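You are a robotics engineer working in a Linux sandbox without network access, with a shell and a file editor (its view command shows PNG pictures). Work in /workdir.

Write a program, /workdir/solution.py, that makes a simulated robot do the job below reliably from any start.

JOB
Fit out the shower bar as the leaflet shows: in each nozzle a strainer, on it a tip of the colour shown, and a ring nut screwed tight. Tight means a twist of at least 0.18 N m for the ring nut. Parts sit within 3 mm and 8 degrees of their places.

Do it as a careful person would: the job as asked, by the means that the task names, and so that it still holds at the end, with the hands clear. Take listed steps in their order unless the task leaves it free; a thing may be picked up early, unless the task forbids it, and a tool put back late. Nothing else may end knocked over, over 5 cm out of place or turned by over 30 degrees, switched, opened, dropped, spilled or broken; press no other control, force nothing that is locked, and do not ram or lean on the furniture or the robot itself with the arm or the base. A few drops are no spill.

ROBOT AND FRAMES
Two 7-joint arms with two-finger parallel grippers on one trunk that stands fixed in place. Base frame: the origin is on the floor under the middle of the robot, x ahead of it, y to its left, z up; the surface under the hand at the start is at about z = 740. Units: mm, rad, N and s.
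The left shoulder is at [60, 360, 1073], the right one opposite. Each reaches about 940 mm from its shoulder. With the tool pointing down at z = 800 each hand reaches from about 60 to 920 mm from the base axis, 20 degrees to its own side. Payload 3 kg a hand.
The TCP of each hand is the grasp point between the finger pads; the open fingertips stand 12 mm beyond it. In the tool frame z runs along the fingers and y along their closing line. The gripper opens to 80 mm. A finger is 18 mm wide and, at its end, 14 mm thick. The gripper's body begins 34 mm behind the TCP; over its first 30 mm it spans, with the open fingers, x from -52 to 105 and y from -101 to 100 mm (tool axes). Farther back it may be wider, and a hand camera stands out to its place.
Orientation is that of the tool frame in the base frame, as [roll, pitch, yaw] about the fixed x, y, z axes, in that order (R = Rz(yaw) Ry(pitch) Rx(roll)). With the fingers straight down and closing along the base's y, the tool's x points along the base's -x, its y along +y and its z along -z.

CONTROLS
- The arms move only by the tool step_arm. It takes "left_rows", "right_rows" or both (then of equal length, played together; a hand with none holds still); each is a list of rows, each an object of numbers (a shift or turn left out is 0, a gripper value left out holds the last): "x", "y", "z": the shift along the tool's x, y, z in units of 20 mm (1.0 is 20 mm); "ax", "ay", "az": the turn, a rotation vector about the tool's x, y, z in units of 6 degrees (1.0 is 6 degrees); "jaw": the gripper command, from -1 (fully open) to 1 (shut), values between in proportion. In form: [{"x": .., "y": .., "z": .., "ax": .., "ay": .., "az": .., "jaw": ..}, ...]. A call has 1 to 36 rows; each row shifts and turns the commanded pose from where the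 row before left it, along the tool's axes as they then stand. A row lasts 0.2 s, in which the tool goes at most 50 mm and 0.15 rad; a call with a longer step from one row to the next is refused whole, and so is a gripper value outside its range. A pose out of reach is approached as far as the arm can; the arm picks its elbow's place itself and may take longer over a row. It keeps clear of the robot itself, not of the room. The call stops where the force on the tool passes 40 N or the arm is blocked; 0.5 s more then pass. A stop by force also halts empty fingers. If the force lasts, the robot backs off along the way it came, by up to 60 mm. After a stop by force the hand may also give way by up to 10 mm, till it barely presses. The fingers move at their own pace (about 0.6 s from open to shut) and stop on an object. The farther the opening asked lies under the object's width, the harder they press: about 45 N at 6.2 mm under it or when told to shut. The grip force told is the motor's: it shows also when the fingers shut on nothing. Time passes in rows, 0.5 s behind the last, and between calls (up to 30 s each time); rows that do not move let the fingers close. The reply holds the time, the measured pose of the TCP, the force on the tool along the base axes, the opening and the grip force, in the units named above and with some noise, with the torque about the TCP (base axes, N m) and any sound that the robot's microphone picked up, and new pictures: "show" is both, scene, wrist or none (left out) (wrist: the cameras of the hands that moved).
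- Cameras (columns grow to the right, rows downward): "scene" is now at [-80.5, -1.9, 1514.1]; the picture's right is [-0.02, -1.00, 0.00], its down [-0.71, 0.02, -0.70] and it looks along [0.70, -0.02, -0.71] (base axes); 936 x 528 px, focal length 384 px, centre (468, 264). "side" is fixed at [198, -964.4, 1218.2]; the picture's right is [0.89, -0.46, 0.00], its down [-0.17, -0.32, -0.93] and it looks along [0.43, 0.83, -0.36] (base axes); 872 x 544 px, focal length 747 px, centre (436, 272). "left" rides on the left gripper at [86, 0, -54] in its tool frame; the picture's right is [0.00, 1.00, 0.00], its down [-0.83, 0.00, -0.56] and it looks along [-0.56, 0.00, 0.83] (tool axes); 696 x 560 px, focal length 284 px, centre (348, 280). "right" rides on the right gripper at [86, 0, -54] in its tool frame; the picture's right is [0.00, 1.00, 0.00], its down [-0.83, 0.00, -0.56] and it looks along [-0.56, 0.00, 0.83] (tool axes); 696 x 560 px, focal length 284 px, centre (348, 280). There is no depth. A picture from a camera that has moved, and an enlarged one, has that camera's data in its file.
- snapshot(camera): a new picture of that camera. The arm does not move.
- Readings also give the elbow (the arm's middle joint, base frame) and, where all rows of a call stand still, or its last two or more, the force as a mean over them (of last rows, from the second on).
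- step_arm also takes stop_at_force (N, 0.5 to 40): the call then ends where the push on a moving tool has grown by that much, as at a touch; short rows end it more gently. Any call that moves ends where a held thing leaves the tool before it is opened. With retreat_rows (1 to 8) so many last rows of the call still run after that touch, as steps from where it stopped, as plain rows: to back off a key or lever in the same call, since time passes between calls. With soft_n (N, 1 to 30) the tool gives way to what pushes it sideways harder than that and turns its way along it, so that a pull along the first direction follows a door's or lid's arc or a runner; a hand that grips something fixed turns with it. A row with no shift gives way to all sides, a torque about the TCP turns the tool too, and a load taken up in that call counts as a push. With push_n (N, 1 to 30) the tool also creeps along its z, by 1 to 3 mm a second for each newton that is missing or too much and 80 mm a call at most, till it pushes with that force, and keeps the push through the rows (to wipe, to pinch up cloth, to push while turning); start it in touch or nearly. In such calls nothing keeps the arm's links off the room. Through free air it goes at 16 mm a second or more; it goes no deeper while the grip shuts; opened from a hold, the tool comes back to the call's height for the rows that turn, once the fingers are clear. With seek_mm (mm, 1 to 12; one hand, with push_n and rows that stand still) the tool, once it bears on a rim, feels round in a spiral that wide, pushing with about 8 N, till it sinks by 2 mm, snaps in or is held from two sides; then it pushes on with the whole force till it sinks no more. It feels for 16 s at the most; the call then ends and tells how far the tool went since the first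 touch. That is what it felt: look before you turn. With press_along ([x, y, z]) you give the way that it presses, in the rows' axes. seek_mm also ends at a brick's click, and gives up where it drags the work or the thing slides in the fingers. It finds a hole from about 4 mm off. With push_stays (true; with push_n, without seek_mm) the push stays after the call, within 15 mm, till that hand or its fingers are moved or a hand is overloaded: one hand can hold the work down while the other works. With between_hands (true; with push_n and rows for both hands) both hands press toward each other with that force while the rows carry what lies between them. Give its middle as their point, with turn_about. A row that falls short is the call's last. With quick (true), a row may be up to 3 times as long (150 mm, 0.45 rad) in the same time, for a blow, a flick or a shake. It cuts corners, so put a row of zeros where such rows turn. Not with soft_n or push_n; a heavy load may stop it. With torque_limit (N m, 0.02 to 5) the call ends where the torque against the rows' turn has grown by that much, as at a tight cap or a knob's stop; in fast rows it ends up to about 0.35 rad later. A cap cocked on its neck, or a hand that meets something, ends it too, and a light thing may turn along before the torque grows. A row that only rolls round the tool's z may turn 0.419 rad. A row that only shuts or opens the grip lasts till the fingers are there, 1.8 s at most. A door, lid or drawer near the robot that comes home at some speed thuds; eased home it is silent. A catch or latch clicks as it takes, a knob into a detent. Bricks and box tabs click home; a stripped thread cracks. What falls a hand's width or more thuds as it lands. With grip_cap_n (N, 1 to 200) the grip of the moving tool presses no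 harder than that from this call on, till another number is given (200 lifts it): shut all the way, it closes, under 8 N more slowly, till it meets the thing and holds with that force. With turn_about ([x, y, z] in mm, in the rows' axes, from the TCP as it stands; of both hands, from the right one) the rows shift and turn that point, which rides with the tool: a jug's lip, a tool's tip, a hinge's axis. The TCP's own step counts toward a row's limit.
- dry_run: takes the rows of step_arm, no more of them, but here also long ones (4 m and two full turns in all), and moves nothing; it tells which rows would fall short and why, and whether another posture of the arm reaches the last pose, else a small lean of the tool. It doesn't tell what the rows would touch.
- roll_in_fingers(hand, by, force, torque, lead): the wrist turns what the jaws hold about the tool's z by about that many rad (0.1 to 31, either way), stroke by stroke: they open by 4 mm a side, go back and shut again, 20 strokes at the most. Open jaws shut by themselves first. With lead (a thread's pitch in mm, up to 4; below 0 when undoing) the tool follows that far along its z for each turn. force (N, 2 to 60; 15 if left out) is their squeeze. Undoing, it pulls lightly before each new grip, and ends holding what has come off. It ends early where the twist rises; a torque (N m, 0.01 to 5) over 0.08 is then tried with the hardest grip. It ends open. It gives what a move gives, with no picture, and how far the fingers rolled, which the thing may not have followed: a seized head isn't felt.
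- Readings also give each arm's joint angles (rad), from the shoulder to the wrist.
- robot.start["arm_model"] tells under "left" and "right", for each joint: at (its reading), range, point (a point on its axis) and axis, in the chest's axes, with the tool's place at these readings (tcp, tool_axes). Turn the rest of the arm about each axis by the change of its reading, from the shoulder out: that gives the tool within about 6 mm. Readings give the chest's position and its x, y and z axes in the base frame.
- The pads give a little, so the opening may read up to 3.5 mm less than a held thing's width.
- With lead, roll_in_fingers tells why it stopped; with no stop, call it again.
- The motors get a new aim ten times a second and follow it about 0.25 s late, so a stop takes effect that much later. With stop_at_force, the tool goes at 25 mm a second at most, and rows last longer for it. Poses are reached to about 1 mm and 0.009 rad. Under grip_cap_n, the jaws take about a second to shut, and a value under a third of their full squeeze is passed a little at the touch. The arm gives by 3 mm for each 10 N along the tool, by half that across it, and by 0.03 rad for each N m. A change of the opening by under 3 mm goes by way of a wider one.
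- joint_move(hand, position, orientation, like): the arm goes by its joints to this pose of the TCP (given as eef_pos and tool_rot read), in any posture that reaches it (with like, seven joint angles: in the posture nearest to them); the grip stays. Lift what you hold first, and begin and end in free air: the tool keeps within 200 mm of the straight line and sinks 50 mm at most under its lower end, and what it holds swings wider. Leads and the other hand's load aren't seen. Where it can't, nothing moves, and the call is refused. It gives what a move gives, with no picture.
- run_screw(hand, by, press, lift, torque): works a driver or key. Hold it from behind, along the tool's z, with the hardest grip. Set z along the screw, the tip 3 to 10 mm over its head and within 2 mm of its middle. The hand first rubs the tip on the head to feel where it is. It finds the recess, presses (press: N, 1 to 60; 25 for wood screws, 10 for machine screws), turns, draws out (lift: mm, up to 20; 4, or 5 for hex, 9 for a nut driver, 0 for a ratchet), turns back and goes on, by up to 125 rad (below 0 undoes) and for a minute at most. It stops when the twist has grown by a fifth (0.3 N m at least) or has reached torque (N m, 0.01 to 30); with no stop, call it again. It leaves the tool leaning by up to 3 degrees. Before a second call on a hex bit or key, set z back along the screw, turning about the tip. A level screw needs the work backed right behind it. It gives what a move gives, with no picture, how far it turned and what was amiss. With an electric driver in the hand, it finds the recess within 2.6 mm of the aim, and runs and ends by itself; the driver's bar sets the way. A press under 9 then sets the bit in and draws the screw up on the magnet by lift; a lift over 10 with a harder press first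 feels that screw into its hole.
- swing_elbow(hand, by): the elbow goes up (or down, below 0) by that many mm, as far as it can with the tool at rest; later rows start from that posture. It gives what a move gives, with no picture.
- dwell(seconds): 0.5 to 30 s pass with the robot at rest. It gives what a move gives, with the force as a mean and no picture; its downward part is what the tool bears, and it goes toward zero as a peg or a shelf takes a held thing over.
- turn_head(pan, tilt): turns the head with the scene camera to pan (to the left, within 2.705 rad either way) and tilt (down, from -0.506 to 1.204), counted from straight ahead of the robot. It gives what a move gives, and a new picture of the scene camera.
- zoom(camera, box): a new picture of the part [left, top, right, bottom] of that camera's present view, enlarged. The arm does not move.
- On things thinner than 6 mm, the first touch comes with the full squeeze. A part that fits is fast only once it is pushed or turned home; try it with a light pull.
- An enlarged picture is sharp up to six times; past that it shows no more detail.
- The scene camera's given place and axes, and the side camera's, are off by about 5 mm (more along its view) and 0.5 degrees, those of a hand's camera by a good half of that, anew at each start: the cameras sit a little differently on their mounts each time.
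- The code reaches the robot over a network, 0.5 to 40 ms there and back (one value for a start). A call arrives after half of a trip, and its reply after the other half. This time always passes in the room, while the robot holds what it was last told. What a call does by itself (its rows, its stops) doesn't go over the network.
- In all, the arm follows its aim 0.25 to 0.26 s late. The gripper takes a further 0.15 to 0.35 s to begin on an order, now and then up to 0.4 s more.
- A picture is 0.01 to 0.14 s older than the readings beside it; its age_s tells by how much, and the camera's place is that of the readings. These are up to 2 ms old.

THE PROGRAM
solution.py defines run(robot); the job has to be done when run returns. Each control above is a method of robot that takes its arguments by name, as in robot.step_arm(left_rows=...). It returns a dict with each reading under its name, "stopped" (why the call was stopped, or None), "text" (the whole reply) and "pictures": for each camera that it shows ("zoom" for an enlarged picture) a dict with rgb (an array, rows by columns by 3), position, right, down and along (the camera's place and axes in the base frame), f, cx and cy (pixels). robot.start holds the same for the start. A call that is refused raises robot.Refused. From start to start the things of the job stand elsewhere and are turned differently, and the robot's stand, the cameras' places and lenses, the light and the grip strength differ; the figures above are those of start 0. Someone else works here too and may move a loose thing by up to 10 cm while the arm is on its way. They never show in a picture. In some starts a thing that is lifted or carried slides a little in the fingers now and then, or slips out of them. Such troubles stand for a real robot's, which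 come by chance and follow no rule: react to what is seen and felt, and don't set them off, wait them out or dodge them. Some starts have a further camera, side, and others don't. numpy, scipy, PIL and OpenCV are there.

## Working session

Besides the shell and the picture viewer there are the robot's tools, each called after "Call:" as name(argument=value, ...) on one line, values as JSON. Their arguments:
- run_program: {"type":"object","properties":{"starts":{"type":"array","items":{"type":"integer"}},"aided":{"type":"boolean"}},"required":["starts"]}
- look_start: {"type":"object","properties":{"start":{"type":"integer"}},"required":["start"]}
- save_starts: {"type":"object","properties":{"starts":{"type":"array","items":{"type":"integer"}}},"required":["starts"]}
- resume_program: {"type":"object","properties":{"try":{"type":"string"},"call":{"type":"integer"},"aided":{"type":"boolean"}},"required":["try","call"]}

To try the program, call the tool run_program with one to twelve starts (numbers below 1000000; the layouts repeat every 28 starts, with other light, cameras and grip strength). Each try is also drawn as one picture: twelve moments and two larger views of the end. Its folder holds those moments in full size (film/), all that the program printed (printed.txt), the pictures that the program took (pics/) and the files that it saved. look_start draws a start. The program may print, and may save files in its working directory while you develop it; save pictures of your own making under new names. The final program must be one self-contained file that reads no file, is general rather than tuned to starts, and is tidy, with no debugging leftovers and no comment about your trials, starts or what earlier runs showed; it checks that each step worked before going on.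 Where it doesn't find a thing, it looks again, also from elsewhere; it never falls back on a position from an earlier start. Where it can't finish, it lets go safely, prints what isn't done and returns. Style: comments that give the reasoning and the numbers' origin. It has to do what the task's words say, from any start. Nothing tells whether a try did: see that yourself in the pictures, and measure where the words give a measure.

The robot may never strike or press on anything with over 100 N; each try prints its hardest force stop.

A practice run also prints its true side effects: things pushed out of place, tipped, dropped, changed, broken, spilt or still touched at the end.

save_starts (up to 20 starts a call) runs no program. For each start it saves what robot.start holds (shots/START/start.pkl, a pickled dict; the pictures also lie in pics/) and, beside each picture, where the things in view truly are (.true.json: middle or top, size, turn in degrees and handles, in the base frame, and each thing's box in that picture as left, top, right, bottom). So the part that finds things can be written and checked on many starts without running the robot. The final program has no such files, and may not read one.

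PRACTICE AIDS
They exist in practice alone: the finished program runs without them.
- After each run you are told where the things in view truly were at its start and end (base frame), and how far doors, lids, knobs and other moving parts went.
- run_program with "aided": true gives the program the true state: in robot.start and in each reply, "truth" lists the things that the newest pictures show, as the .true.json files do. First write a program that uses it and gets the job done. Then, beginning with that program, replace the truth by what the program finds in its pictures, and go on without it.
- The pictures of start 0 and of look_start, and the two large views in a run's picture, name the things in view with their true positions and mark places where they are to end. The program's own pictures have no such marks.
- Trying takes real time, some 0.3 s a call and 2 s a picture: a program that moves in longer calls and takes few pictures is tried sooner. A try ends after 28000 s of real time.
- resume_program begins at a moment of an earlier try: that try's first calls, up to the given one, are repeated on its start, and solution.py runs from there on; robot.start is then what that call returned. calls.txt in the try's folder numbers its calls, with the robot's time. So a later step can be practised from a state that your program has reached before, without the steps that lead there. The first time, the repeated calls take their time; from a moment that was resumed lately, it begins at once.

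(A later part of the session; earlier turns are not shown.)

```bash
cd /workdir && cat src/40_bench.py src/50_moves.py
```

```text
# ---------------------------------------------------------------------------------------------
# What stands on the bench
# ---------------------------------------------------------------------------------------------

NOZZLE_Z = BENCH_Z + 68.0
NOZZLE_PITCH = 70.0
WALL_Y = 690.0                           # the room's wall, left of the bar's middle
# Height of a part's foot over the nozzle's rim once it is in its place. The nut first rests on
# the thread, and two turns of 2 mm bring it down to its stop.
SEAT = {STRAINER: -22.5, TIP: 8.7, NUT: -5.2}
NUT_TIGHT = -9.3
# A part is let go this far over its seat and drops home by itself. For the strainer that keeps the
# fingertips, which reach below its collar, off the nozzle.
RELEASE = {STRAINER: 6.0, TIP: 1.0, NUT: 1.0}


@dataclass
class Block:
    """Something in the way: a box on the bench, grown sideways by `rounding` and all round by
    `dome`. Its top may slope up along its own x. As nothing overhangs, a hand that is clear of a
    block can also rise straight up from there."""
    centre: np.ndarray
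    angle: float
    half: tuple
    top: float
    rounding: float = 0.0
    dome: float = 0.0
    slope: float = 0.0

    def roof(self, x):
        return self.top + self.slope * np.clip(x + self.half[0], 0, 2 * self.half[0])

    def clearance(self, points):
        x, y = points[:, 0] - self.centre[0], points[:, 1] - self.centre[1]
        cos, sin = math.cos(self.angle), math.sin(self.angle)
        x, y = cos * x + sin * y, cos * y - sin * x
        aside = corner_distance(abs(x) - self.half[0], abs(y) - self.half[1]) - self.rounding
        if self.slope:
            return float(np.maximum(aside, (points[:, 2] - self.roof(x)) / math.hypot(1, self.slope)).min())
        return float(corner_distance(aside, points[:, 2] - self.top).min()) - self.dome

    def hull(self, margin):
        ring = np.array([heading(a) for a in (np.arange(12) + 0.5) * 30 * DEG])
        rim = np.sign(ring) * [*self.half, 0] + ring * (self.rounding + self.dome + margin)
        lid = rim + np.outer(self.roof(rim[:, 0]) + 0.75 * self.dome + margin - BENCH_Z, UP)
        return at_height(self.centre, BENCH_Z) + np.concatenate([rim, lid]) @ turn(self.angle * UP).T


def corner_distance(a, b):
    """Distance from the quarter plane a <= 0, b <= 0; below 0 inside it."""
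    return np.hypot(np.maximum(a, 0), np.maximum(b, 0)) + np.minimum(np.maximum(a, b), 0)


def block_of(part):
    top = part.hoops(part.shape.section)[:, 2].max()
    half = part.shape.height / 2 * math.sin(part.tilt)
    return Block(part.middle, math.atan2(part.axis[1], part.axis[0]), (half, 0), top, part.shape.radius + 1)


@dataclass
class Fixture:
    """Where a big thing stands. Its own x runs away from the robot, its y along its length."""
    centre: np.ndarray
    angle: float

    def point(self, x, y, z=BENCH_Z):
        return at_height(self.centre + turn(self.angle * UP) @ [x, y, 0], z)

    def block(self, x, y, half, height, **form):
        return Block(self.point(x, y), self.angle, half, BENCH_Z + height, **form)


def find_fixture(views, colour, levels, inside, outside, x_range, max_angle, known=()):
    """Lay a pattern of boxes (x0, x1, y0, y1) on a plan of the bench: those `inside` should have
    the colour at all the levels, those `outside` not. The `known` blocks are left out. Returns the
    best place and its score, 1 for a full match."""
    cell, half = 2.0, np.array([130, 270])
    x, y = np.meshgrid(np.arange(x_range[0] - half[0], x_range[1] + half[0], cell),
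                       np.arange(-850, 850, cell), indexing='ij')
    coloured, seen = np.zeros(x.shape), np.zeros(x.shape)
    for view in views:
        mask, match, visible = view.mask(colour), True, True
        hidden = view.hidden | view.cover([block.hull(2.0) for block in known])
        for z in levels:
            points = np.stack([x, y, np.full_like(x, z)], -1)
            column, row = np.moveaxis(np.clip(view.camera.project(points), 0, view.size - 1).astype(int), -1, 0)
            visible = visible & view.shows(points) & ~hidden[row, column]
            match = match & mask[row, column]
        coloured += match & visible
        seen += visible
    plan = ((2 * coloured - seen) / np.maximum(seen, 1)).astype(np.float32)

    u, v = np.meshgrid(*(np.arange(-h, h + 1, cell) for h in half), indexing='ij')
    best = (None, -1.0)
    for angle in np.arange(-max_angle, max_angle + 0.1, 1.5) * DEG:
        a, b = u * math.cos(angle) + v * math.sin(angle), v * math.cos(angle) - u * math.sin(angle)
        yes, no = (sum((a >= x0) & (a < x1) & (b >= y0) & (b < y1) for x0, x1, y0, y1 in boxes)
                   for boxes in (inside, outside))
        pattern = (yes / yes.sum() - no / no.sum()) / 2
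        scores = cv2.matchTemplate(plan, pattern.astype(np.float32), cv2.TM_CCORR)
        at = np.unravel_index(scores.argmax(), scores.shape)
        if scores[at] > best[1]:
            best = Fixture(np.array([x[at] + half[0], y[at] + half[1], BENCH_Z]), angle), float(scores[at])
    return best


class Bench:
    """The fixtures, the loose parts as last seen, and what sits on each nozzle."""

    def __init__(self):
        self.bar = self.leaflet = self.holder = None
        self.loose = []
        self.ghosts = []                 # sightings that a close look did not bear out
        self.stacks = [[] for _ in range(5)]

    def nozzle(self, index):
        """The nozzle as a part whose foot is the middle of its rim; counted from the robot's right."""
        return Part('steel', self.bar.point(0, (index - 2) * NOZZLE_PITCH, NOZZLE_Z), UP)

    def nozzle_under(self, part):
        if part.middle[2] < NOZZLE_Z - 15:
            return None
        return next((i for i in range(5) if length((part.middle - self.nozzle(i).foot) * LEVEL) < 13), None)

    def fitted(self):
        return [part for stack in self.stacks for part in stack]

    # --- the fixtures ---

    def find_bar(self, views):
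        """By its two green clamps, 64 x 22 mm, 48 high and 352 apart. Good to about 10 mm."""
        ends = (-176, 176)
        around = [(x - 8, x + 8, y - 11, y + 11) for x in (-38, 38) for y in ends]
        around += [(-32, 32, y + side - 5, y + side + 5) for y in ends for side in (-16, 16)]
        bar, score = find_fixture(views, 'green', (BENCH_Z + 7, BENCH_Z + 44),
                                  [(-27, 27, y - 7, y + 7) for y in ends], around, (500, 950), 15)
        self.bar = bar if score > 0.2 else None

    def find_leaflet_and_holder(self, views):
        """The leaflet by its pale lower edge, 418 mm long, behind the bar; then the white holder.
        Returns whether both were found."""
        self.leaflet = self.holder = None
        x = self.bar.centre[0]
        leaflet, score = find_fixture(
            views, 'pale', (BENCH_Z + 2,), [(2, 22, -209, 209)],
            [(-22, -2, -209, 209), (2, 14, -260, -215), (2, 14, 215, 260)], (x + 40, x + 300), 30, self.fixed_blocks())
        self.leaflet = leaflet if score > 0.3 else None
        around = [(-32, -22, -115, 115), (22, 32, -115, 115), (-20, 20, -140, -117), (-20, 20, 117, 140)]
        holder, score = find_fixture(views, 'pale', (BENCH_Z + 5, BENCH_Z + 14), [(-20, 20, -115, 115)],
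                                     around, (400, 950), 30, self.fixed_blocks())
        self.holder = holder if score > 0.5 else None
        return bool(self.leaflet and self.holder)

    def fixed_blocks(self, colour=None):
        """The fixtures, or those of them that show this colour. Nearly all show black somewhere."""
        bar = self.bar
        blocks = [(bar.block(0, 0, (0, 185), 25, dome=16.8), ''),                                   # pipe
                  (bar.block(0, -209, (19, 9), 44), 'yellow red'),                                  # brass cap
                  (bar.block(0, 203, (25, 3), 50), '')]                                             # flange
        for y in (-176, 176):                                                                       # clamps, bolts
            blocks += [(bar.block(0, y, (32, 11), 48), 'green'), (bar.block(0, y, (25, 0), 52, rounding=5), '')]
        blocks += [(Block(self.nozzle(i).foot, 0, (0, 0), NOZZLE_Z, 13), '') for i in range(5)]
        if self.leaflet:                                       # 265 mm high, leaning back by 30 degrees
            sheet = self.leaflet.block(70, 0, (76, 218), 0, slope=1 / math.tan(30 * DEG))
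            blocks.append((sheet, 'green red yellow blue'))
        if self.holder and colour != 'black':
            blocks.append((self.holder.block(0, 0, (21, 117), 15), ''))
        return [block for block, colours in blocks if colour in (None, 'black') or colour in colours]

    def blocks(self, but=()):
        """All that a hand has to keep clear of."""
        wall = self.bar.block(0, WALL_Y + 100, (900, 100), 1000)
        return self.fixed_blocks() + [wall] + [block_of(p) for p in self.loose + self.fitted() if p not in but]

    def blocks_round(self, index, but=()):
        """The same for work on one nozzle."""
        foot = self.nozzle(index).foot
        return [block for block in self.blocks(but) if not block.rounding or length((block.centre - foot) * LEVEL) > 10]

    def way_out(self, part):
        """The shift that draws a part out from under the bulge of the pipe and its ends."""
        rim = (part.hoops(part.shape.section) - self.bar.centre) @ turn(self.bar.angle * UP)
        side = math.copysign(1, rim[:, 0].mean())
        under = rim[(rim[:, 1] > -220) & (rim[:, 1] < 208) & (rim[:, 2] < 25)]
        depth = (np.where(under[:, 1] > 198, 27, 21) - side * under[:, 0]).max(initial=0)
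        return side * depth * heading(self.bar.angle) * (abs(rim[:, 0].mean()) > 15)

    def has_room(self, point):
        """On this bench's top, which reaches from 490 mm before the bar to 330 behind it."""
        x, y, _ = (point - self.bar.centre) @ turn(self.bar.angle * UP)
        return -490 < x < 320 and abs(y) < 635

    # --- the loose parts ---

    def blind(self, view, colour=None):
        """Where the view tells nothing of loose parts (of this colour)."""
        blocks = self.fixed_blocks(colour) + [block_of(p) for p in self.fitted() if colour in (None, p.colour)]
        return view.hidden | view.cover([block.hull(2.0) for block in blocks])

    def sightings(self, view, colour):
        """Patches of the colour with about a part's size, taken for upright parts."""
        shape, blind = SHAPE[colour], self.blind(view, colour)
        rim = cv2.dilate(np.pad(blind, 1, constant_values=True).astype(np.uint8), np.ones((5, 5)))[1:-1, 1:-1] > 0
        height = np.mean([z for _, z in shape.lumps[0]]) if shape is STRAINER else 0.45 * shape.height
        for patch in view.patches(colour, blind):
            spot = view.camera.on_level(pixels_of(patch).mean(0), BENCH_Z + height)
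            if not self.has_room(spot):
                continue
            part = Part(colour, at_height(spot, BENCH_Z), UP)
            outline = view.outline(part)
            if 0.3 < patch.sum() / max(outline.sum(), 1) < 2.2 and outline[patch].mean() > 0.45:
                cut_off = (patch & rim).any()
                part.doubt = 2.5 / view.camera.scale(spot) + cut_off * shape.radius
                yield part

    def update(self, view):
        """Take in a wide view: better places, new parts, and parts that are no longer there."""
        in_the_open = ~self.blind(view)
        for colour in SHAPE:
            for sighting in self.sightings(view, colour):
                def gap(part):
                    return length((part.core - sighting.core) * LEVEL) - part.doubt - sighting.doubt
                known = min((p for p in self.loose + self.ghosts if p.colour == colour), key=gap, default=None)
                if known is None or gap(known) > 9:
                    self.loose.append(sighting)
                elif sighting.doubt < known.doubt:
                    known.take_pose(sighting)
            mask = view.mask(colour)
            others = view.cover([block_of(p).hull(0) for p in self.loose if p.colour != colour])
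            for part in [p for p in self.loose if p.colour == colour and view.shows(p.core, 15)]:
                outline = view.outline(part)
                if (view.camera.scale(part.core) > 0.7 and (in_the_open & ~others)[outline].mean() > 0.8
                        and mask[outline].mean() < 0.05):
                    self.loose.remove(part)


# ---------------------------------------------------------------------------------------------
# Getting about and getting one's bearings
# ---------------------------------------------------------------------------------------------

CRUISE_Z = NOZZLE_Z + 31 + 13            # the top of a fitted tip, and room to spare


class Trouble(Exception):
    """A step did not go as planned. The job looks again and plans anew."""


class GiveUp(Exception):
    """There is no safe way to go on."""


def is_knock(stop):
    return bool(stop) and ('blocked' in stop or 'limit' in stop)


class Crew:
    """The two arms at the bench. One works while the other waits out of its way."""

    def __init__(self, robot):
        self.robot = robot
        self.arms = [Arm(robot, 'right'), Arm(robot, 'left')]
        self.bench = Bench()
        self.knocks = 0

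    @staticmethod
    def parking(arm):
        """Out to the side with the upper arm upright, and with the left hand 50 mm off the wall."""
        return Pose(np.array([530.0, min(480.0 * arm.sign, arm.wall_y - 150), 980.0]))

    def spare_room(self, arm, pose):
        """The arm's spare reach, or less where it comes near the parked one."""
        other = self.arms[arm is self.arms[0]]
        return min(arm.spare_reach(pose), length((pose.tcp - self.parking(other).tcp) * LEVEL) - 280)

    def is_parked(self, arm):
        return arm is None or length(arm.tcp - self.parking(arm).tcp) < 20

    def park(self, arm):
        if not self.is_parked(arm):
            self.route(arm, self.parking(arm))
        if arm.shoulder_twist > 1.0:
            arm.untwist()

    def travel(self, arm, goal, **options):
        self.park(self.arms[arm is self.arms[0]])
        if arm.shoulder_twist > 1.9:
            self.route(arm, self.parking(arm), **options)
            arm.untwist()
        self.route(arm, goal, **options)

    @staticmethod
    def lifted(pose, skin):
        """The pose, raised if need be till the hand and its load pass over all but the leaflet."""
        return pose.shifted(UP * max(0.0, CRUISE_Z - pose.carry(skin)[:, 2].min()))

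    def route(self, arm, goal, skin=None, opening=None):
        """Straight up, across, and straight down to the goal. Where the way across would graze
        the leaflet or the wall or leave the arm's reach, it is taken nearer to the robot. For a
        big turn the hand stands upright, so that the last joint alone makes it."""
        skin = hand_skin(round(max(arm.opening, opening or 0))) if skin is None else skin
        start, end = self.lifted(arm.pose, skin), self.lifted(goal, skin)
        tall = [block for block in self.bench.blocks() if block.slope or block.top > CRUISE_Z] if self.bench.bar else []
        room = min(12, clearance(start, skin, tall) - 1, clearance(end, skin, tall) - 1)
        reach = min(0, arm.spare_reach(start), arm.spare_reach(end))
        big_turn = abs(end.yaw - start.yaw) > 45 * DEG and max(abs(start.lean), abs(end.lean)) > 22 * DEG

        def corner(pose, pull, upright):
            tcp = pose.tcp
            if pull:
                pull = min(pull, length((tcp - arm.shoulder) * LEVEL) - 480)
                tcp = at_height(tcp - pull * heading(arm.azimuth(tcp)), max(start.tcp[2], end.tcp[2]))
            return self.lifted(Pose(tcp, pose.yaw, 0.0 if upright else pose.lean), skin)

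        def flaw(step):
            low = shortfall(step.carry(skin)[:, 2].min(), CRUISE_Z - 6)
            return shortfall(arm.spare_reach(step), reach) + 10 * (low + shortfall(clearance(step, skin, tall), room))

        least = math.inf
        for upright, pull in product((big_turn, not big_turn), range(0, 401, 50)):
            way = [start, corner(start, pull, upright), corner(end, pull, upright), end]
            worst = max(flaw(step) for a, b in zip(way, way[1:]) for step in a.steps_to(b, 40))
            if worst < least:
                least, corners = worst, way
            if worst == 0:
                break
        # The fingers change their opening only once they are up and clear.
        if opening is not None and abs(opening - arm.opening) > 3:
            stop = arm.follow([start]) or arm.follow(corners[1:] + [goal], opening=opening)
        else:
            stop = arm.follow(corners + [goal])
        self.check(arm, goal, stop)

    def check(self, arm, goal, stop):
        self.knocks += is_knock(stop)
        if self.knocks > 3 and is_knock(stop):
            raise GiveUp('the arms keep meeting things that were not seen')
        if stop:
            raise Trouble(stop)
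        if length(arm.tcp - goal.tcp) > 8 or length(rotvec(goal.axes @ arm.axes.T)) > 0.04:
            raise Trouble(f'the {arm.side} arm does not reach its pose')

    def hover(self, arm, point, height, turned=0.0, lean=0.0):
        """Take the open hand that high over the point, or as near to that as it can go. `turned`
        counts from the arm's own direction. Returns False if there is no such place."""
        skin, blocks, azimuth = hand_skin(80), self.bench.blocks(), arm.azimuth(point)
        for out in sorted(range(-375, 200, 15), key=abs):
            pose = Pose(point + out * heading(azimuth) + (height + max(0, -out / 3)) * UP, azimuth + turned, lean)
            if self.spare_room(arm, pose) > 10 and clearance(pose, skin, blocks) > 15:
                self.travel(arm, pose, opening=80)
                return True
        return False

    def nearest_arm(self, point):
        return min(self.arms, key=lambda arm: length(point - arm.shoulder))

    # --- the first look round ---

    def get_bearings(self):
        """Find the fixtures and the parts, and set both hand cameras true on the way."""
        pictures = []
        for x, y in ((600, 230), (540, 150), (700, 180)):
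            for arm in self.arms:
                self.route(arm, Pose(np.array([x, y * arm.sign, 1060.0])), opening=80)
                pictures.append((arm, arm.snapshot()))
                if len(pictures) <= 2:
                    arm.wood = wood_tint(arm.view(pictures[-1][1], 80))
            views = [arm.view(picture, 80) for arm, picture in pictures]
            self.bench.find_bar(views)
            if self.bench.bar and self.bench.find_leaflet_and_holder(views):
                break
        if not self.bench.bar:
            raise GiveUp('the shower bar is not to be seen')
        for arm in self.arms:
            arm.wall_y = self.bench.bar.centre[1] + WALL_Y
        for arm in self.arms:
            self.calibrate(arm)
        views = [arm.view(picture, 80) for arm, picture in pictures]
        self.bench.find_leaflet_and_holder(views)
        for view in views:
            self.bench.update(view)

    def calibrate(self, arm):
        """Find how the camera sits on the hand, and just where the bar is.

        The camera is some 3 mm and 0.3 degrees off its told place, and a tip has under 1 mm of
        play. Seen with the hand turned and leant both ways, from near and far, the nozzles' rims
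        stay in one place only if the mount is right.
        """
        bar, own = self.bench.bar, 2 + arm.sign
        rims = []                        # (nozzle, camera as told, pixel of the rim's middle)
        slack = np.array([3, 3, 3, 0.01, 0.01, 0.01, 20, 20, 4, 0.1])

        def rim_at(q, index):
            return Fixture(bar.centre + q[6:9], bar.angle + q[9]).point(0, (index - 2) * NOZZLE_PITCH, NOZZLE_Z + q[8])

        def misses(q):
            return np.concatenate([(told.remounted(q[:6]).project(rim_at(q, i)) - pixel) / told.scale(rim_at(q, i))
                                   for i, told, pixel in rims] + [np.zeros(0)])

        q = np.zeros(10)
        for height, turned, lean in ((170, 0, 0), (50, 0, 0), (60, 80, -20), (70, 80, 20), (70, -80, 20), (60, -80, -20)):
            if not self.hover(arm, rim_at(q, own), height, turned * DEG, lean * DEG):
                continue
            roam = 14 if height > 100 else 7
            for index in range(5) if height > 100 else (own, own + arm.sign):
                picture = arm.zoom(rim_at(q, index), 18 + roam)
                view = arm.view(picture, arm.opening)
                rim, support = fit_part([view], Part('steel', rim_at(q, index), UP), (20, 20, 3, 0, 0, 0), roam)
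                if support > 0.3:
                    rims.append((index, arm.told_camera(picture), view.camera.project(rim.foot)))
            q = least_squares(lambda q: np.append(misses(q), 0.1 * q / slack), q, x_scale=slack,
                              loss='soft_l1', f_scale=0.3).x
            arm.mount = q[:6]
        if len(rims) < 9 or np.median(abs(misses(q))) > 0.3:
            raise GiveUp(f'the {arm.side} camera does not see the nozzles clearly')
        # The first arm says where the bar is; the other's figures are shifted to agree with it.
        if arm is self.arms[0]:
            self.bench.bar = Fixture(at_height(rim_at(q, 2), BENCH_Z), bar.angle + q[9])
        arm.offset = arm.offset + self.bench.nozzle(own).foot - rim_at(q, own)


def wood_tint(view):
    """Wood fills most of the bench's near half, so the median there is its tint."""
    x, y = np.meshgrid(np.arange(450, 800, 10.0), np.arange(-450, 400, 10.0))
    points = np.stack([x, y, np.full_like(x, BENCH_Z)], -1).reshape(-1, 3)
    return np.median(sample(view.tint, view.camera.project(points[view.shows(points)])), 0)
```

```bash
cd /workdir && cat src/60_plan.py; cat exp/dev.py; cat exp/drop.py; cat exp/torq.py; cat exp/e8.py
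```

```text
# ---------------------------------------------------------------------------------------------
# Choosing grips
# ---------------------------------------------------------------------------------------------

# The TCP's height over a standing part's foot: the pads then hold the strainer's collar, the
# tip's body clear of its flange, and the nut's upper half.
GRIP_STANDING = {STRAINER: 33.0, TIP: 20.0, NUT: 22.0}
# The same along a fallen part, far enough from the foot for the fingers to clear the bench once
# the part has been stood up.
GRIP_FALLEN = {STRAINER: 28.0, TIP: 16.0, NUT: 19.0}
# Let go at a smaller tilt than this, a part drops back onto its foot (about half its tipping angle).
RIGHTS_ITSELF = {STRAINER: 5 * DEG, TIP: 27 * DEG, NUT: 25 * DEG}
STANDING = 12 * DEG
SCREW_OPENING = 47
# The arm strays from its path by about 1 mm, at worst by 2.5. Where nothing else will do, a gap
# within that is tried too: the hand goes down gently and stops at a touch.
SAFE_GAP, LEAST_GAP = 2.5, 0.0
LEANS = [0.0] + [sign * a * DEG for a in range(7, 57, 7) for sign in (-1, 1)]


@dataclass
class Move:
    """Pick a part up, and fit it on a nozzle or (with none given) stand it on a free spot."""
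    cost: float
    arm: Arm
    part: Part
    pick: Pose
    opening: float
    put: Pose = None
    nozzle: int = None


def in_hand(part, tcp, axes):
    """The part in the tool frame."""
    return Part(part.colour, (part.foot - tcp) @ axes, part.axis @ axes)


def held_at(held, tcp, axes):
    return held.moved(tcp, axes)


def righting_lean(held):
    """The lean of the hand at which the held part stands upright."""
    return -math.atan2(held.axis[0], -held.axis[2])


def opening_for(part, yaw, play):
    return round(np.ptp(part.hoops(part.shape.section) @ heading(yaw + math.pi / 2)) + 2 * play)


def headroom(pose, skin):
    """How far the hand is off the bench."""
    return pose.tcp[2] + (skin @ pose.axes[2]).min() - BENCH_Z


def purchase(part, pose):
    """How many mm of the part's flank lie between the pads (18 x 18 mm), well in from their edges."""
    (_, low), (_, high) = part.shape.flanks[-1]
    line = (part.foot + np.outer(np.arange(low + 0.5, high), part.axis) - pose.tcp) @ pose.axes
    return float((np.clip(8 - abs(line[:, 0]), 0, 1) * np.clip(9.5 - abs(line[:, 2] - 1), 0, 1)).sum())


class Planner:
    """Looks for poses that the arm reaches and that keep the whole hand clear of everything.

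    Costs are in rough units of "awkwardness": ten degrees of lean cost 1, a stop on the bench on
    the way costs 7, and a gap under 9 mm costs the more the narrower it is.
    """

    def __init__(self, crew):
        self.crew, self.bench = crew, crew.bench
        self.failed = []                 # (arm, pose) that looked possible and were not

    def has_failed(self, arm, pose):
        """One failure may have been bad luck."""
        return sum(arm is a and length(pose.tcp - p.tcp) / 5 + 100 * math.hypot(pose.yaw - p.yaw, pose.lean - p.lean) < 12
                   for a, p in self.failed) > 1

    def cost(self, arm, pose, opening, blocks):
        skin = hand_skin(opening)
        if self.crew.spare_room(arm, pose) < 10 or headroom(pose, skin) < 1.9 or self.has_failed(arm, pose):
            return math.inf
        gap = clearance(pose, skin, blocks)
        return math.inf if gap < SAFE_GAP else abs(pose.lean) / (10 * DEG) + 0.15 * shortfall(gap, 9) ** 2

    def stance(self, arm, pose_at, yaws, opening, blocks):
        """The cheapest of the poses at these yaws, which come in order of preference."""
        best = math.inf, None
        for rank, yaw in enumerate(yaws):
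            pose = pose_at(yaw)
            if 0.04 * rank + abs(pose.lean) / (10 * DEG) < best[0]:
                cost = 0.04 * rank + self.cost(arm, pose, opening, blocks)
                best = (cost, pose) if cost < best[0] else best
        return best

    def all_yaws(self, arm, point, best=None):
        """Every 15 degrees from square to the bar, by their distance from the arm's own direction."""
        best = arm.azimuth(point) if best is None else best
        yaws = [wrap(self.bench.bar.angle + a * DEG, arm.middle_yaw(point)) for a in range(0, 360, 15)]
        return sorted(yaws, key=lambda yaw: abs(yaw - best))

    def grip_pose(self, part, yaw, lean):
        """The fingertips stay 2 mm over the bench, or over the rim of a nozzle that the part is in."""
        along = (GRIP_STANDING if part.tilt < STANDING else GRIP_FALLEN)[part.shape]
        tcp = part.foot + along * part.axis
        closing = heading(yaw + math.pi / 2)
        tcp = tcp + closing * ((part.middle - tcp) @ closing)
        fingertips = 12 * math.cos(lean) + 9.5 * abs(math.sin(lean))
        floor = NOZZLE_Z if self.bench.nozzle_under(part) is not None else BENCH_Z
        return Pose(at_height(tcp, max(tcp[2], floor + 2 + fingertips)), yaw, lean)

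    def pick(self, arm, part, lean, blocks, yaws=None):
        """(cost, pose, opening). Where room is short, the fingers open less wide."""
        best = math.inf, None, None
        for extra, play in ((0.0, 7), (1.5, 4)):
            for group in [self.all_yaws(arm, part.foot)] if yaws is None else [[yaw] for yaw in yaws]:
                if extra < best[0]:
                    opening = opening_for(part, group[0], play)
                    cost, pose = self.stance(arm, lambda yaw: self.grip_pose(part, yaw, lean), group, opening, blocks)
                    best = (cost + extra, pose, opening) if cost + extra < best[0] else best
        return best

    def tight_pick(self, arm, part, blocks):
        """Like pick, for a part against the bar or at the end of the arm's reach: yaw and lean are
        free, and the pads may take it by its top and near their edge."""
        def pose_at(q):
            yaw, lean, ahead, up = q
            return self.grip_pose(part, yaw * DEG, lean * DEG).shifted(ahead * heading(yaw * DEG) + abs(up) * UP)

        def weigh(q):
            """The cost, and by how much the pose misses what is needed at the least."""
            pose = pose_at(q)
            skin = hand_skin(opening_for(part, pose.yaw, 4))
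            gap, reach, hold = clearance(pose, skin, blocks), self.crew.spare_room(arm, pose), purchase(part, pose)
            return (abs(pose.lean) / (10 * DEG) + 0.15 * shortfall(gap, 9) ** 2 + 0.05 * shortfall(reach, 10) ** 2
                    + 0.25 * shortfall(hold, 8) ** 2 + 0.02 * (q[2] ** 2 + q[3] ** 2),
                    shortfall(gap, LEAST_GAP) + shortfall(reach, 1.5) + shortfall(hold, 2.5)
                    + shortfall(headroom(pose, skin), 1.9) + self.has_failed(arm, pose))

        def strain(q):
            return np.dot(weigh(q), (1, 20))

        seeds = [min(([yaw / DEG, lean, ahead, 3] for lean in range(-40, 41, 10) for ahead in (-4, 4)), key=strain)
                 for yaw in self.all_yaws(arm, part.foot)]
        best = math.inf, None, None
        for seed in sorted(seeds, key=strain)[:5]:
            for size in (6, -3, 1.5):
                seed = minimize(strain, seed, method='Nelder-Mead', options={
                    'initial_simplex': seed + size * np.eye(5, 4, -1), 'maxfev': 120, 'xatol': 0.2, 'fatol': 0.1}).x
            cost, missed = weigh(seed)
            if missed < 0.1 and cost < best[0]:
                best = cost, pose_at(seed), opening_for(part, seed[0] * DEG, 4)
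        return best

    def can_pick(self, part, blocks):
        return any(self.pick(arm, part, lean, blocks)[0] < 5 for lean in LEANS[:7] for arm in self.crew.arms)

    def direct(self, part, index):
        """From where it stands straight onto the nozzle. The hand may turn about the vertical on
        the way, but has to keep its lean for the part to stay upright."""
        best = Move(math.inf, None, part, None, 0)
        if part.tilt > STANDING:
            return best
        tcp = self.bench.nozzle(index).foot + (SEAT[part.shape] + GRIP_STANDING[part.shape] + RELEASE[part.shape]) * UP
        at_part, at_nozzle = self.bench.blocks([part]), self.bench.blocks_round(index, [part])
        for lean in LEANS[:11]:
            for arm in self.crew.arms:
                if 2 * abs(lean) / (10 * DEG) >= best.cost:
                    return best
                put_cost, put = self.stance(arm, lambda yaw: Pose(tcp, yaw, lean), self.all_yaws(arm, tcp),
                                            opening_for(part, 0, 6), at_nozzle)
                if put_cost < best.cost:
                    cost, pick, opening = self.pick(arm, part, lean, at_part)
                    cost += put_cost + length(tcp - arm.shoulder) / 1000
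                    if cost < best.cost:
                        best = Move(cost, arm, part, pick, opening, put, index)
        return best

    def free_spots(self, near, but=()):
        """Places that both hands reach upright, the roomiest first."""
        blocks, spots = self.bench.blocks(but), []
        for x in range(430, 680, 30):
            for y in range(-240, 241, 30):
                spot = np.array([x, y, BENCH_Z + 5])
                if all(self.crew.spare_room(arm, Pose(spot, arm.azimuth(spot))) > 10 for arm in self.crew.arms):
                    room = min(block.clearance(spot[None]) for block in blocks)
                    spots.append((min(room, 120) - 0.04 * length(spot - near), room, at_height(spot, BENCH_Z)))
        return [spot for _, room, spot in sorted(spots, key=lambda entry: -entry[0]) if room > 30][:3]

    def set_down(self, arm, held, pose, spots, blocks):
        """(cost, pose) that stands the held part on the bench, for a hand now at `pose`. Where the
        hand cannot lean that far, the part is laid on its side, to be stood up with a new grip."""
        hoops, upright = held.hoops(held.shape.section), righting_lean(held)
        options = []                     # (extra cost, lean)
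        if abs(held.axis[1]) < math.sin(15 * DEG):
            for short in np.arange(0, RIGHTS_ITSELF[held.shape], 2 * DEG):
                options.append((short / (3 * DEG), upright - math.copysign(short, upright)))
            flat = upright - math.copysign(90 * DEG, upright)
            options += [(15 + short / (5 * DEG), flat - math.copysign(short, flat))
                        for short in np.arange(0, 26, 5) * DEG]
        else:                            # held end to end or askew: it is put down as it lay
            options = [(15.0, pose.lean)]

        def easiest_yaw(spot, lean):
            """A lying part is best taken up again if its top points away from the robot, and
            fingers that point back at the robot leave the wrist the most play."""
            x, y, z = tool_axes(0, lean) @ held.axis
            if abs(z) < 0.7:
                return wrap(arm.azimuth(spot) - math.atan2(y, x), arm.middle_yaw(spot))
            if abs(lean) < 22 * DEG or abs(lean - pose.lean) < 10 * DEG:
                return pose.yaw
            return arm.azimuth(spot) - (lean > 0) * arm.sign * math.pi

        best = math.inf, None
        for (extra, lean), spot in product(options, spots):
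            def pose_at(yaw):
                axes = tool_axes(yaw, lean)
                return Pose(at_height(spot - axes @ held.middle, BENCH_Z - (hoops @ axes[2]).min()), yaw, lean)
            if abs(lean) < 65 * DEG and extra + abs(lean) / (10 * DEG) < best[0]:
                cost, put = self.stance(arm, pose_at, self.all_yaws(arm, spot, easiest_yaw(spot, lean)), 56, blocks)
                best = (cost + extra, put) if cost + extra < best[0] else best
        return best

    def relay(self, part):
        """To a free spot, where either hand can take it afresh; a fallen part is stood up on the
        way. For that the fingers close across it, and the hand then tips over by the part's tilt."""
        best = Move(math.inf, None, part, None, 0)
        blocks, spots = self.bench.blocks([part]), self.free_spots(part.foot, [part])
        arms = [arm for arm in self.crew.arms if length(part.middle - arm.shoulder) < 965]

        def consider(arm, cost, pick, opening):
            nonlocal best
            cost += 7 + length(part.foot - arm.shoulder) / 1000
            if cost < best.cost:
                cost += self.set_down(arm, in_hand(part, pick.tcp, pick.axes), pick, spots, blocks)[0]
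                best = Move(cost, arm, part, pick, opening) if cost < best.cost else best

        lying = STANDING < part.tilt < math.pi - STANDING
        bearing = math.atan2(part.axis[1], part.axis[0])
        for lean in np.arange(-52, 29, 4) * DEG if part.tilt > STANDING else LEANS[:7]:
            for arm in arms:
                yaws = [wrap(bearing + k * math.pi, arm.middle_yaw(part.foot)) for k in (0, 1)]
                for choice in ([yaw] for yaw in yaws) if lying else [None]:
                    if 7 + abs(lean) / (10 * DEG) < best.cost:
                        consider(arm, *self.pick(arm, part, lean, blocks, choice))
        if best.cost > (11 if part.tilt < STANDING else 40):
            for arm in arms:
                consider(arm, *self.tight_pick(arm, part, blocks))
        return best

    def strokes(self, index):
        """(arm, pose at the start of a stroke, its angle) for screwing: the longest clockwise
        stroke to be had, with the hand upright if it can be."""
        tcp = self.bench.nozzle(index).foot + (NUT_TIGHT + GRIP_STANDING[NUT]) * UP
        blocks, skin = self.bench.blocks_round(index), hand_skin(SCREW_OPENING)
        best, step = (0.0, None), 7 * DEG
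        for lean in LEANS[:11]:
            for arm in sorted(self.crew.arms, key=lambda arm: length(tcp - arm.shoulder)):
                worth, run = 1 / (1 + abs(lean) / (30 * DEG)), 0
                for yaw in arm.middle_yaw(tcp) + np.arange(-20, 21) * step if 40 * worth > best[0] else ():
                    pose = Pose(tcp, yaw, lean)
                    free = (self.crew.spare_room(arm, pose) > 6 and not self.has_failed(arm, pose)
                            and clearance(pose, skin, blocks) > SAFE_GAP + 1)
                    run = run + 1 if free else 0
                    if run > 3 and (run - 1) * worth > best[0]:
                        best = (run - 1) * worth, (arm, pose, (run - 1) * step)
        return best[1]


# ======== development harness (not part of the solution) ========
import builtins, sys, time, traceback, pickle
np.set_printoptions(precision=2, suppress=True, linewidth=220)
_LOG = open('log.txt', 'w'); _S = dict(t=0.0, n=0, truth=None, depth=0, job=None, calls=0)
def log(*a):
    builtins.print('%6.1f' % _S['t'], ' ' * _S['depth'], *a, file=_LOG, flush=True)
def print(*a):
    log('PRINT', *a); builtins.print('%.0f' % _S['t'], *[str(x)[:110] for x in a])
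def _p(p): return 'None' if p is None else '%s y%.0f l%.0f' % (p.tcp.round(1), p.yaw / DEG, p.lean / DEG)
def _part(p): return '%s %s t%.1f' % (p.colour, p.foot.round(1), p.tilt / DEG)
def _desc(a):
    if isinstance(a, Move): return 'Move(%.1f %s %s pick %s op %s put %s noz %s)' % (a.cost, a.arm and a.arm.side, _part(a.part), _p(a.pick), a.opening, _p(a.put), a.nozzle)
    if isinstance(a, Part): return _part(a)
    if isinstance(a, Pose): return _p(a)
    if isinstance(a, Arm): return a.side
    return str(a)[:40]
def _trace(cls, name):
    f = getattr(cls, name)
    def g(self, *a, **k):
        log(name, *[_desc(x) for x in a]); _S['depth'] += 1
        try: return f(self, *a, **k)
        finally: _S['depth'] -= 1
    setattr(cls, name, g)
for _n in ('search', 'examine', 'fetch', 'put_down', 'screw', 'free_hands', 'let_go', 'stand_back'): _trace(Job, _n)
def _tb(cls, name):
    f = getattr(cls, name)
    def g(*a):
        try: return f(*a)
        except (Trouble, GiveUp): raise
        except Exception: log(traceback.format_exc()); raise
    setattr(cls, name, g)
_tb(Job, 'step'); _tb(Crew, 'get_bearings')
_fit = Job.fit
def _fit2(self, move):
    log('fit'); _S['depth'] += 1
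    try: return _fit(self, move)
    finally: _S['depth'] -= 1
Job.fit = _fit2
_note = Arm.note
def _note2(self, reply):
    _note(self, reply); _S['t'] = max(_S['t'], reply['t']); _S['truth'] = reply.get('truth', _S['truth'])
Arm.note = _note2
_play = Arm.play
def _play2(self, frames, opening=None, **k):
    r = _play(self, frames, opening, **k)
    extra = [l[:100] for l in self.reply['text'].split('\n') if any(w in l for w in ('sound', 'heard', 'thud', 'click', 'crack'))]
    if r or extra or 'torque_limit' in k or k.get('stop_at_force', 9) in (2.5, 4.0, 8.0) or opening == 0:
        log('play', len(frames), k, _p(self.pose), 'err', (self.tcp - frames[-1][0]).round(1), 'w', self.opening, 'g', self.reply[self.side + '_grip_force'], 'F', self.force, 'M', self.moment, (r or '')[:85], *extra)
    return r
Arm.play = _play2
_route = Crew.route
def _route2(s, arm, goal, **k):
    try: return _route(s, arm, goal, **k)
    finally:
        e = np.array(arm.reply[arm.side + '_elbow']) - arm.shoulder; w = arm.tcp - 207 * arm.axes[:, 2]
        log('route', arm.side[0], _p(goal), 'err', (arm.tcp - goal.tcp).round(1), 'q', np.array(arm.reply[arm.side + '_joint angles']).round(1), 'elb %.0f' % (e @ heading(arm.azimuth(w) + math.pi / 2)), 'wall %.0f' % (arm.wall_y - arm.reply[arm.side + '_elbow'][1]))
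Crew.route = _route2
_re = Arm.raise_elbow
def _re2(a):
    r, t, p = a.reply, a.reply['t'], a.tcp; out = _re(a)
    if a.side == 'left' and a.wall_y - r['left_elbow'][1] < 150: log('NEAR route l wall %.0f' % (a.wall_y - r['left_elbow'][1]))
    if a.reply is not r: log('swing', a.side, '%.1fs' % (a.reply['t'] - t), np.array(r[a.side + '_elbow']), np.array(a.reply[a.side + '_elbow']), 'tcp', (a.tcp - p).round(1), a.reply['stopped'])
    return out
Arm.raise_elbow = _re2
_ut = Arm.untwist
def _ut2(a):
    r = a.reply; _ut(a)
    log('untwist', a.side, '%.1fs' % (a.reply['t'] - r['t']), np.array(r[a.side + '_joint angles']), np.array(a.reply[a.side + '_joint angles']), np.array(a.reply[a.side + '_eef_pos']) - r[a.side + '_eef_pos'], a.reply['stopped'])
Arm.untwist = _ut2
def _nut(a):
    near = [x for x in a.reply.get('truth') or [] if x['name'] == 'ring nut' and length(x['centre'] - a.tcp) < 40]
    return '%.0f' % near[0]['yaw'] if near else '?'
_tw = Arm.twist
def _tw2(a, angle, **k):
    r = _tw(a, angle, **k)
    if k.get('pace') == 0.012: _S.setdefault('tw', []).append('%s:%.2f' % (_nut(a), a.moment[2]))
    return r
Arm.twist = _tw2
_gr = Arm.grip
def _gr2(a, *x):
    if _S.get('tw'): log('TWISTS', 'g', a.reply[a.side + '_grip_force'], *_S.pop('tw'))
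    n0 = _nut(a); _gr(a, *x)
    if n0 != '?' and a.tcp[2] > 815: log('NUTYAW', x, n0, '>', _nut(a), 'hand %.0f' % (a.pose.yaw / DEG))
Arm.grip = _gr2
_cal = Crew.calibrate
def _cal2(s, arm):
    _cal(s, arm); log('cal', arm.side, arm.mount[:3], arm.mount[3:] / DEG, 'off', arm.offset, 'bias', arm.bias)
Crew.calibrate = _cal2
_gb = Crew.get_bearings
def _gb2(s):
    _gb(s); log('bar', s.bench.bar, 'leaflet', s.bench.leaflet, 'holder', s.bench.holder)
Crew.get_bearings = _gb2
_upd = Bench.update
def _upd2(s, view):
    old = list(s.loose); _upd(s, view)
    new, gone = [p for p in s.loose if p not in old], [p for p in old if p not in s.loose]
    if new or gone: log('update +', *['%s%s/%.0f' % (p.colour, p.foot[:2].round(), p.doubt) for p in new], '-', *['%s%s' % (p.colour, p.foot[:2].round()) for p in gone])
Bench.update = _upd2
_fp = fit_part
_VIEWS = []
def fit_part(views, guess, slack, roam, frame=np.eye(3), pivot=None, above=-1.0):
    part, support = _fp(views, guess, slack, roam, frame, pivot, above)
    who = sys._getframe(1).f_code.co_name
    if who in ('calibrate', '<genexpr>') : return part, support
    _S['n'] += 1; t = ''
    if _S['truth']:
        near = [x for x in _S['truth'] if x['name'] == {STRAINER: 'nozzle strainer', TIP: 'nozzle tip', NUT: 'ring nut'}.get(part.shape)]
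        if near:
            x = min(near, key=lambda x: length(x['centre'] - part.middle)); t = 'truth %s t%s' % ((x['centre'] - part.middle).round(1), x['tilt'])
    log('#%d' % _S['n'], who, _part(part), 'd', (part.foot - guess.foot), 's %.2f' % support, t)
    v = views[0]; img = np.clip(v.rgb[..., ::-1] * 1.3, 0, 255).astype(np.uint8).copy()
    for uv in v.camera.project(find_marks(v, part, .3, 0, above).points):
        cv2.circle(img, tuple(np.round((uv - .5) * 8).astype(int).tolist()), 9, (255, 0, 255), -1, cv2.LINE_AA, 3)
    cv2.putText(img, '#%d %s %.2f' % (_S['n'], who, support), (8, 28), 0, .9, (255, 255, 255), 2)
    cv2.imwrite('f%03d.jpg' % _S['n'], img, [1, 80])
    _VIEWS.append(dict(n=_S['n'], who=who, guess=(guess.colour, guess.foot, guess.axis), fit=(part.foot, part.axis), support=support, slack=slack, roam=roam, frame=frame, pivot=pivot, above=above,
                       cams=[(v.camera.origin, v.camera.axes, v.camera.f, v.camera.centre) for v in views], hand=(v.hand_tcp, v.hand_axes)))
    return part, support
_ra = rib_angle
def rib_angle(view, nut):
    a = _ra(view, nut)
    near = [x['yaw'] for x in _S['truth'] or [] if x['name'] == 'ring nut' and length(x['centre'] - nut.middle) < 20]
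    log('RIBS %.0f' % (a / DEG), 'true', *near, 'err', *[(a / DEG - y + 15) % 30 - 15 for y in near], 'z %.1f' % nut.foot[2]); return a
_ap = any_pose
def any_pose(views, patches, colour):
    part, support = _ap(views, patches, colour); log('any_pose', _part(part), part.axis, 's %.2f' % support); return part, support
def run(robot):
    t0 = time.time()
    try:
        job = _S['job'] = Job(robot)
        for hook in HOOKS: hook(job)
        job.run()
    except Exception:
        log(traceback.format_exc()); raise
    finally:
        pickle.dump(_VIEWS, open('fits.pkl', 'wb')); log('real', round(time.time() - t0), 'cpu', round(time.process_time()))
HOOKS = []


# deliberate drops, to practise the recovery
def _drop_hook(job):
    seed = int(abs(job.robot.start['left_eef_pos'][0]) * 10) + DROP_SEED
    rng = np.random.default_rng(seed)
    todo = {sh: set(rng.choice(5, n, replace=False).tolist()) for sh, n in ((STRAINER, 1), (TIP, 1), (NUT, 1))}
    count = {STRAINER: -1, TIP: -1, NUT: -1}
    fit, step = job.fit, job.robot.step_arm
    armed = []
    def fit2(move):
        count[move.part.shape] += 1
        if count[move.part.shape] in todo[move.part.shape]: armed.append(move.arm.side)
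        return fit(move)
    job.fit = fit2
    class Proxy:
        def __getattr__(self, name): return getattr(job.robot, name)
        def step_arm(self, **k):
            rows = k.get(armed[0] + '_rows') if armed else None
            if rows and len(rows) > 5:
                armed.pop()
                i = int(rng.integers(0, len(rows) - 4))
                rows[i]['jaw'] = -0.3
                rows += [dict() for _ in range(4)][:36 - len(rows)]
                rows[min(i + 5, len(rows) - 1)]['jaw'] = 1
                log('DROP at row', i, 'of', len(rows))
            return step(**k)
    for arm in job.crew.arms: arm.robot = Proxy()
DROP_SEED = 7
HOOKS.append(_drop_hook)


# measure how tight each nut is at the end, by undoing it (practice only)
def _torq_hook(job):
    back = job.stand_back
    def back2():
        log('ALLDONE', job.left_to_do(), job.twists)
        out = []
        for i in sorted(job.twists):
            arm, start, stroke = job.planner.strokes(i)
            pose = Pose(start.tcp, start.yaw - stroke, start.lean)
            job.crew.travel(arm, pose.shifted(35 * UP), opening=SCREW_OPENING)
            arm.snapshot()
            arm.follow([pose], 6, stop_at_force=8); arm.settle(pose); arm.grip(0, 200)
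            def yaw(): return min((x for x in arm.reply['truth'] if x['name'] == 'ring nut'), key=lambda x: length(x['centre'] - arm.tcp))['yaw']
            y0, seq = yaw(), []
            for k in range(36):
                arm.twist(0.045, pace=0.015); seq.append((wrap((yaw() - y0) * DEG) / DEG, -arm.moment[2]))
                if len(seq) > 3 and seq[-1][0] > 8 and max(m for _, m in seq[-3:]) < 0.08: break
            free = next((a for k, (a, m) in enumerate(seq) if max(m for _, m in seq[k:]) < 0.08), np.nan)
            log('BREAK', i, 'free after %.0f deg' % free, ' '.join('%.0f:%.2f' % x for x in seq)); out.append('%.0f' % free)
            arm.grip(SCREW_OPENING); arm.slide(40 * UP, 10)
        print('degrees to free', *out, 'twists', *['%.2f' % job.twists[i] for i in sorted(job.twists)])
        back()
    job.stand_back = back2
HOOKS.append(_torq_hook)


# two nozzles only; wind the shoulder up on purpose
LEAFLET[:] = [('green', (1, 3), 0), ('red', (1, 3), 1), ('black', (1, 3), 2)]
Job.is_awkward = lambda s, p: False
def _short_hook(job):
    step = job.step; done = []
    def step2():
        if len(job.twists) == 2: raise GiveUp('enough')
        step()
    job.step = step2
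HOOKS.append(_short_hook)
```

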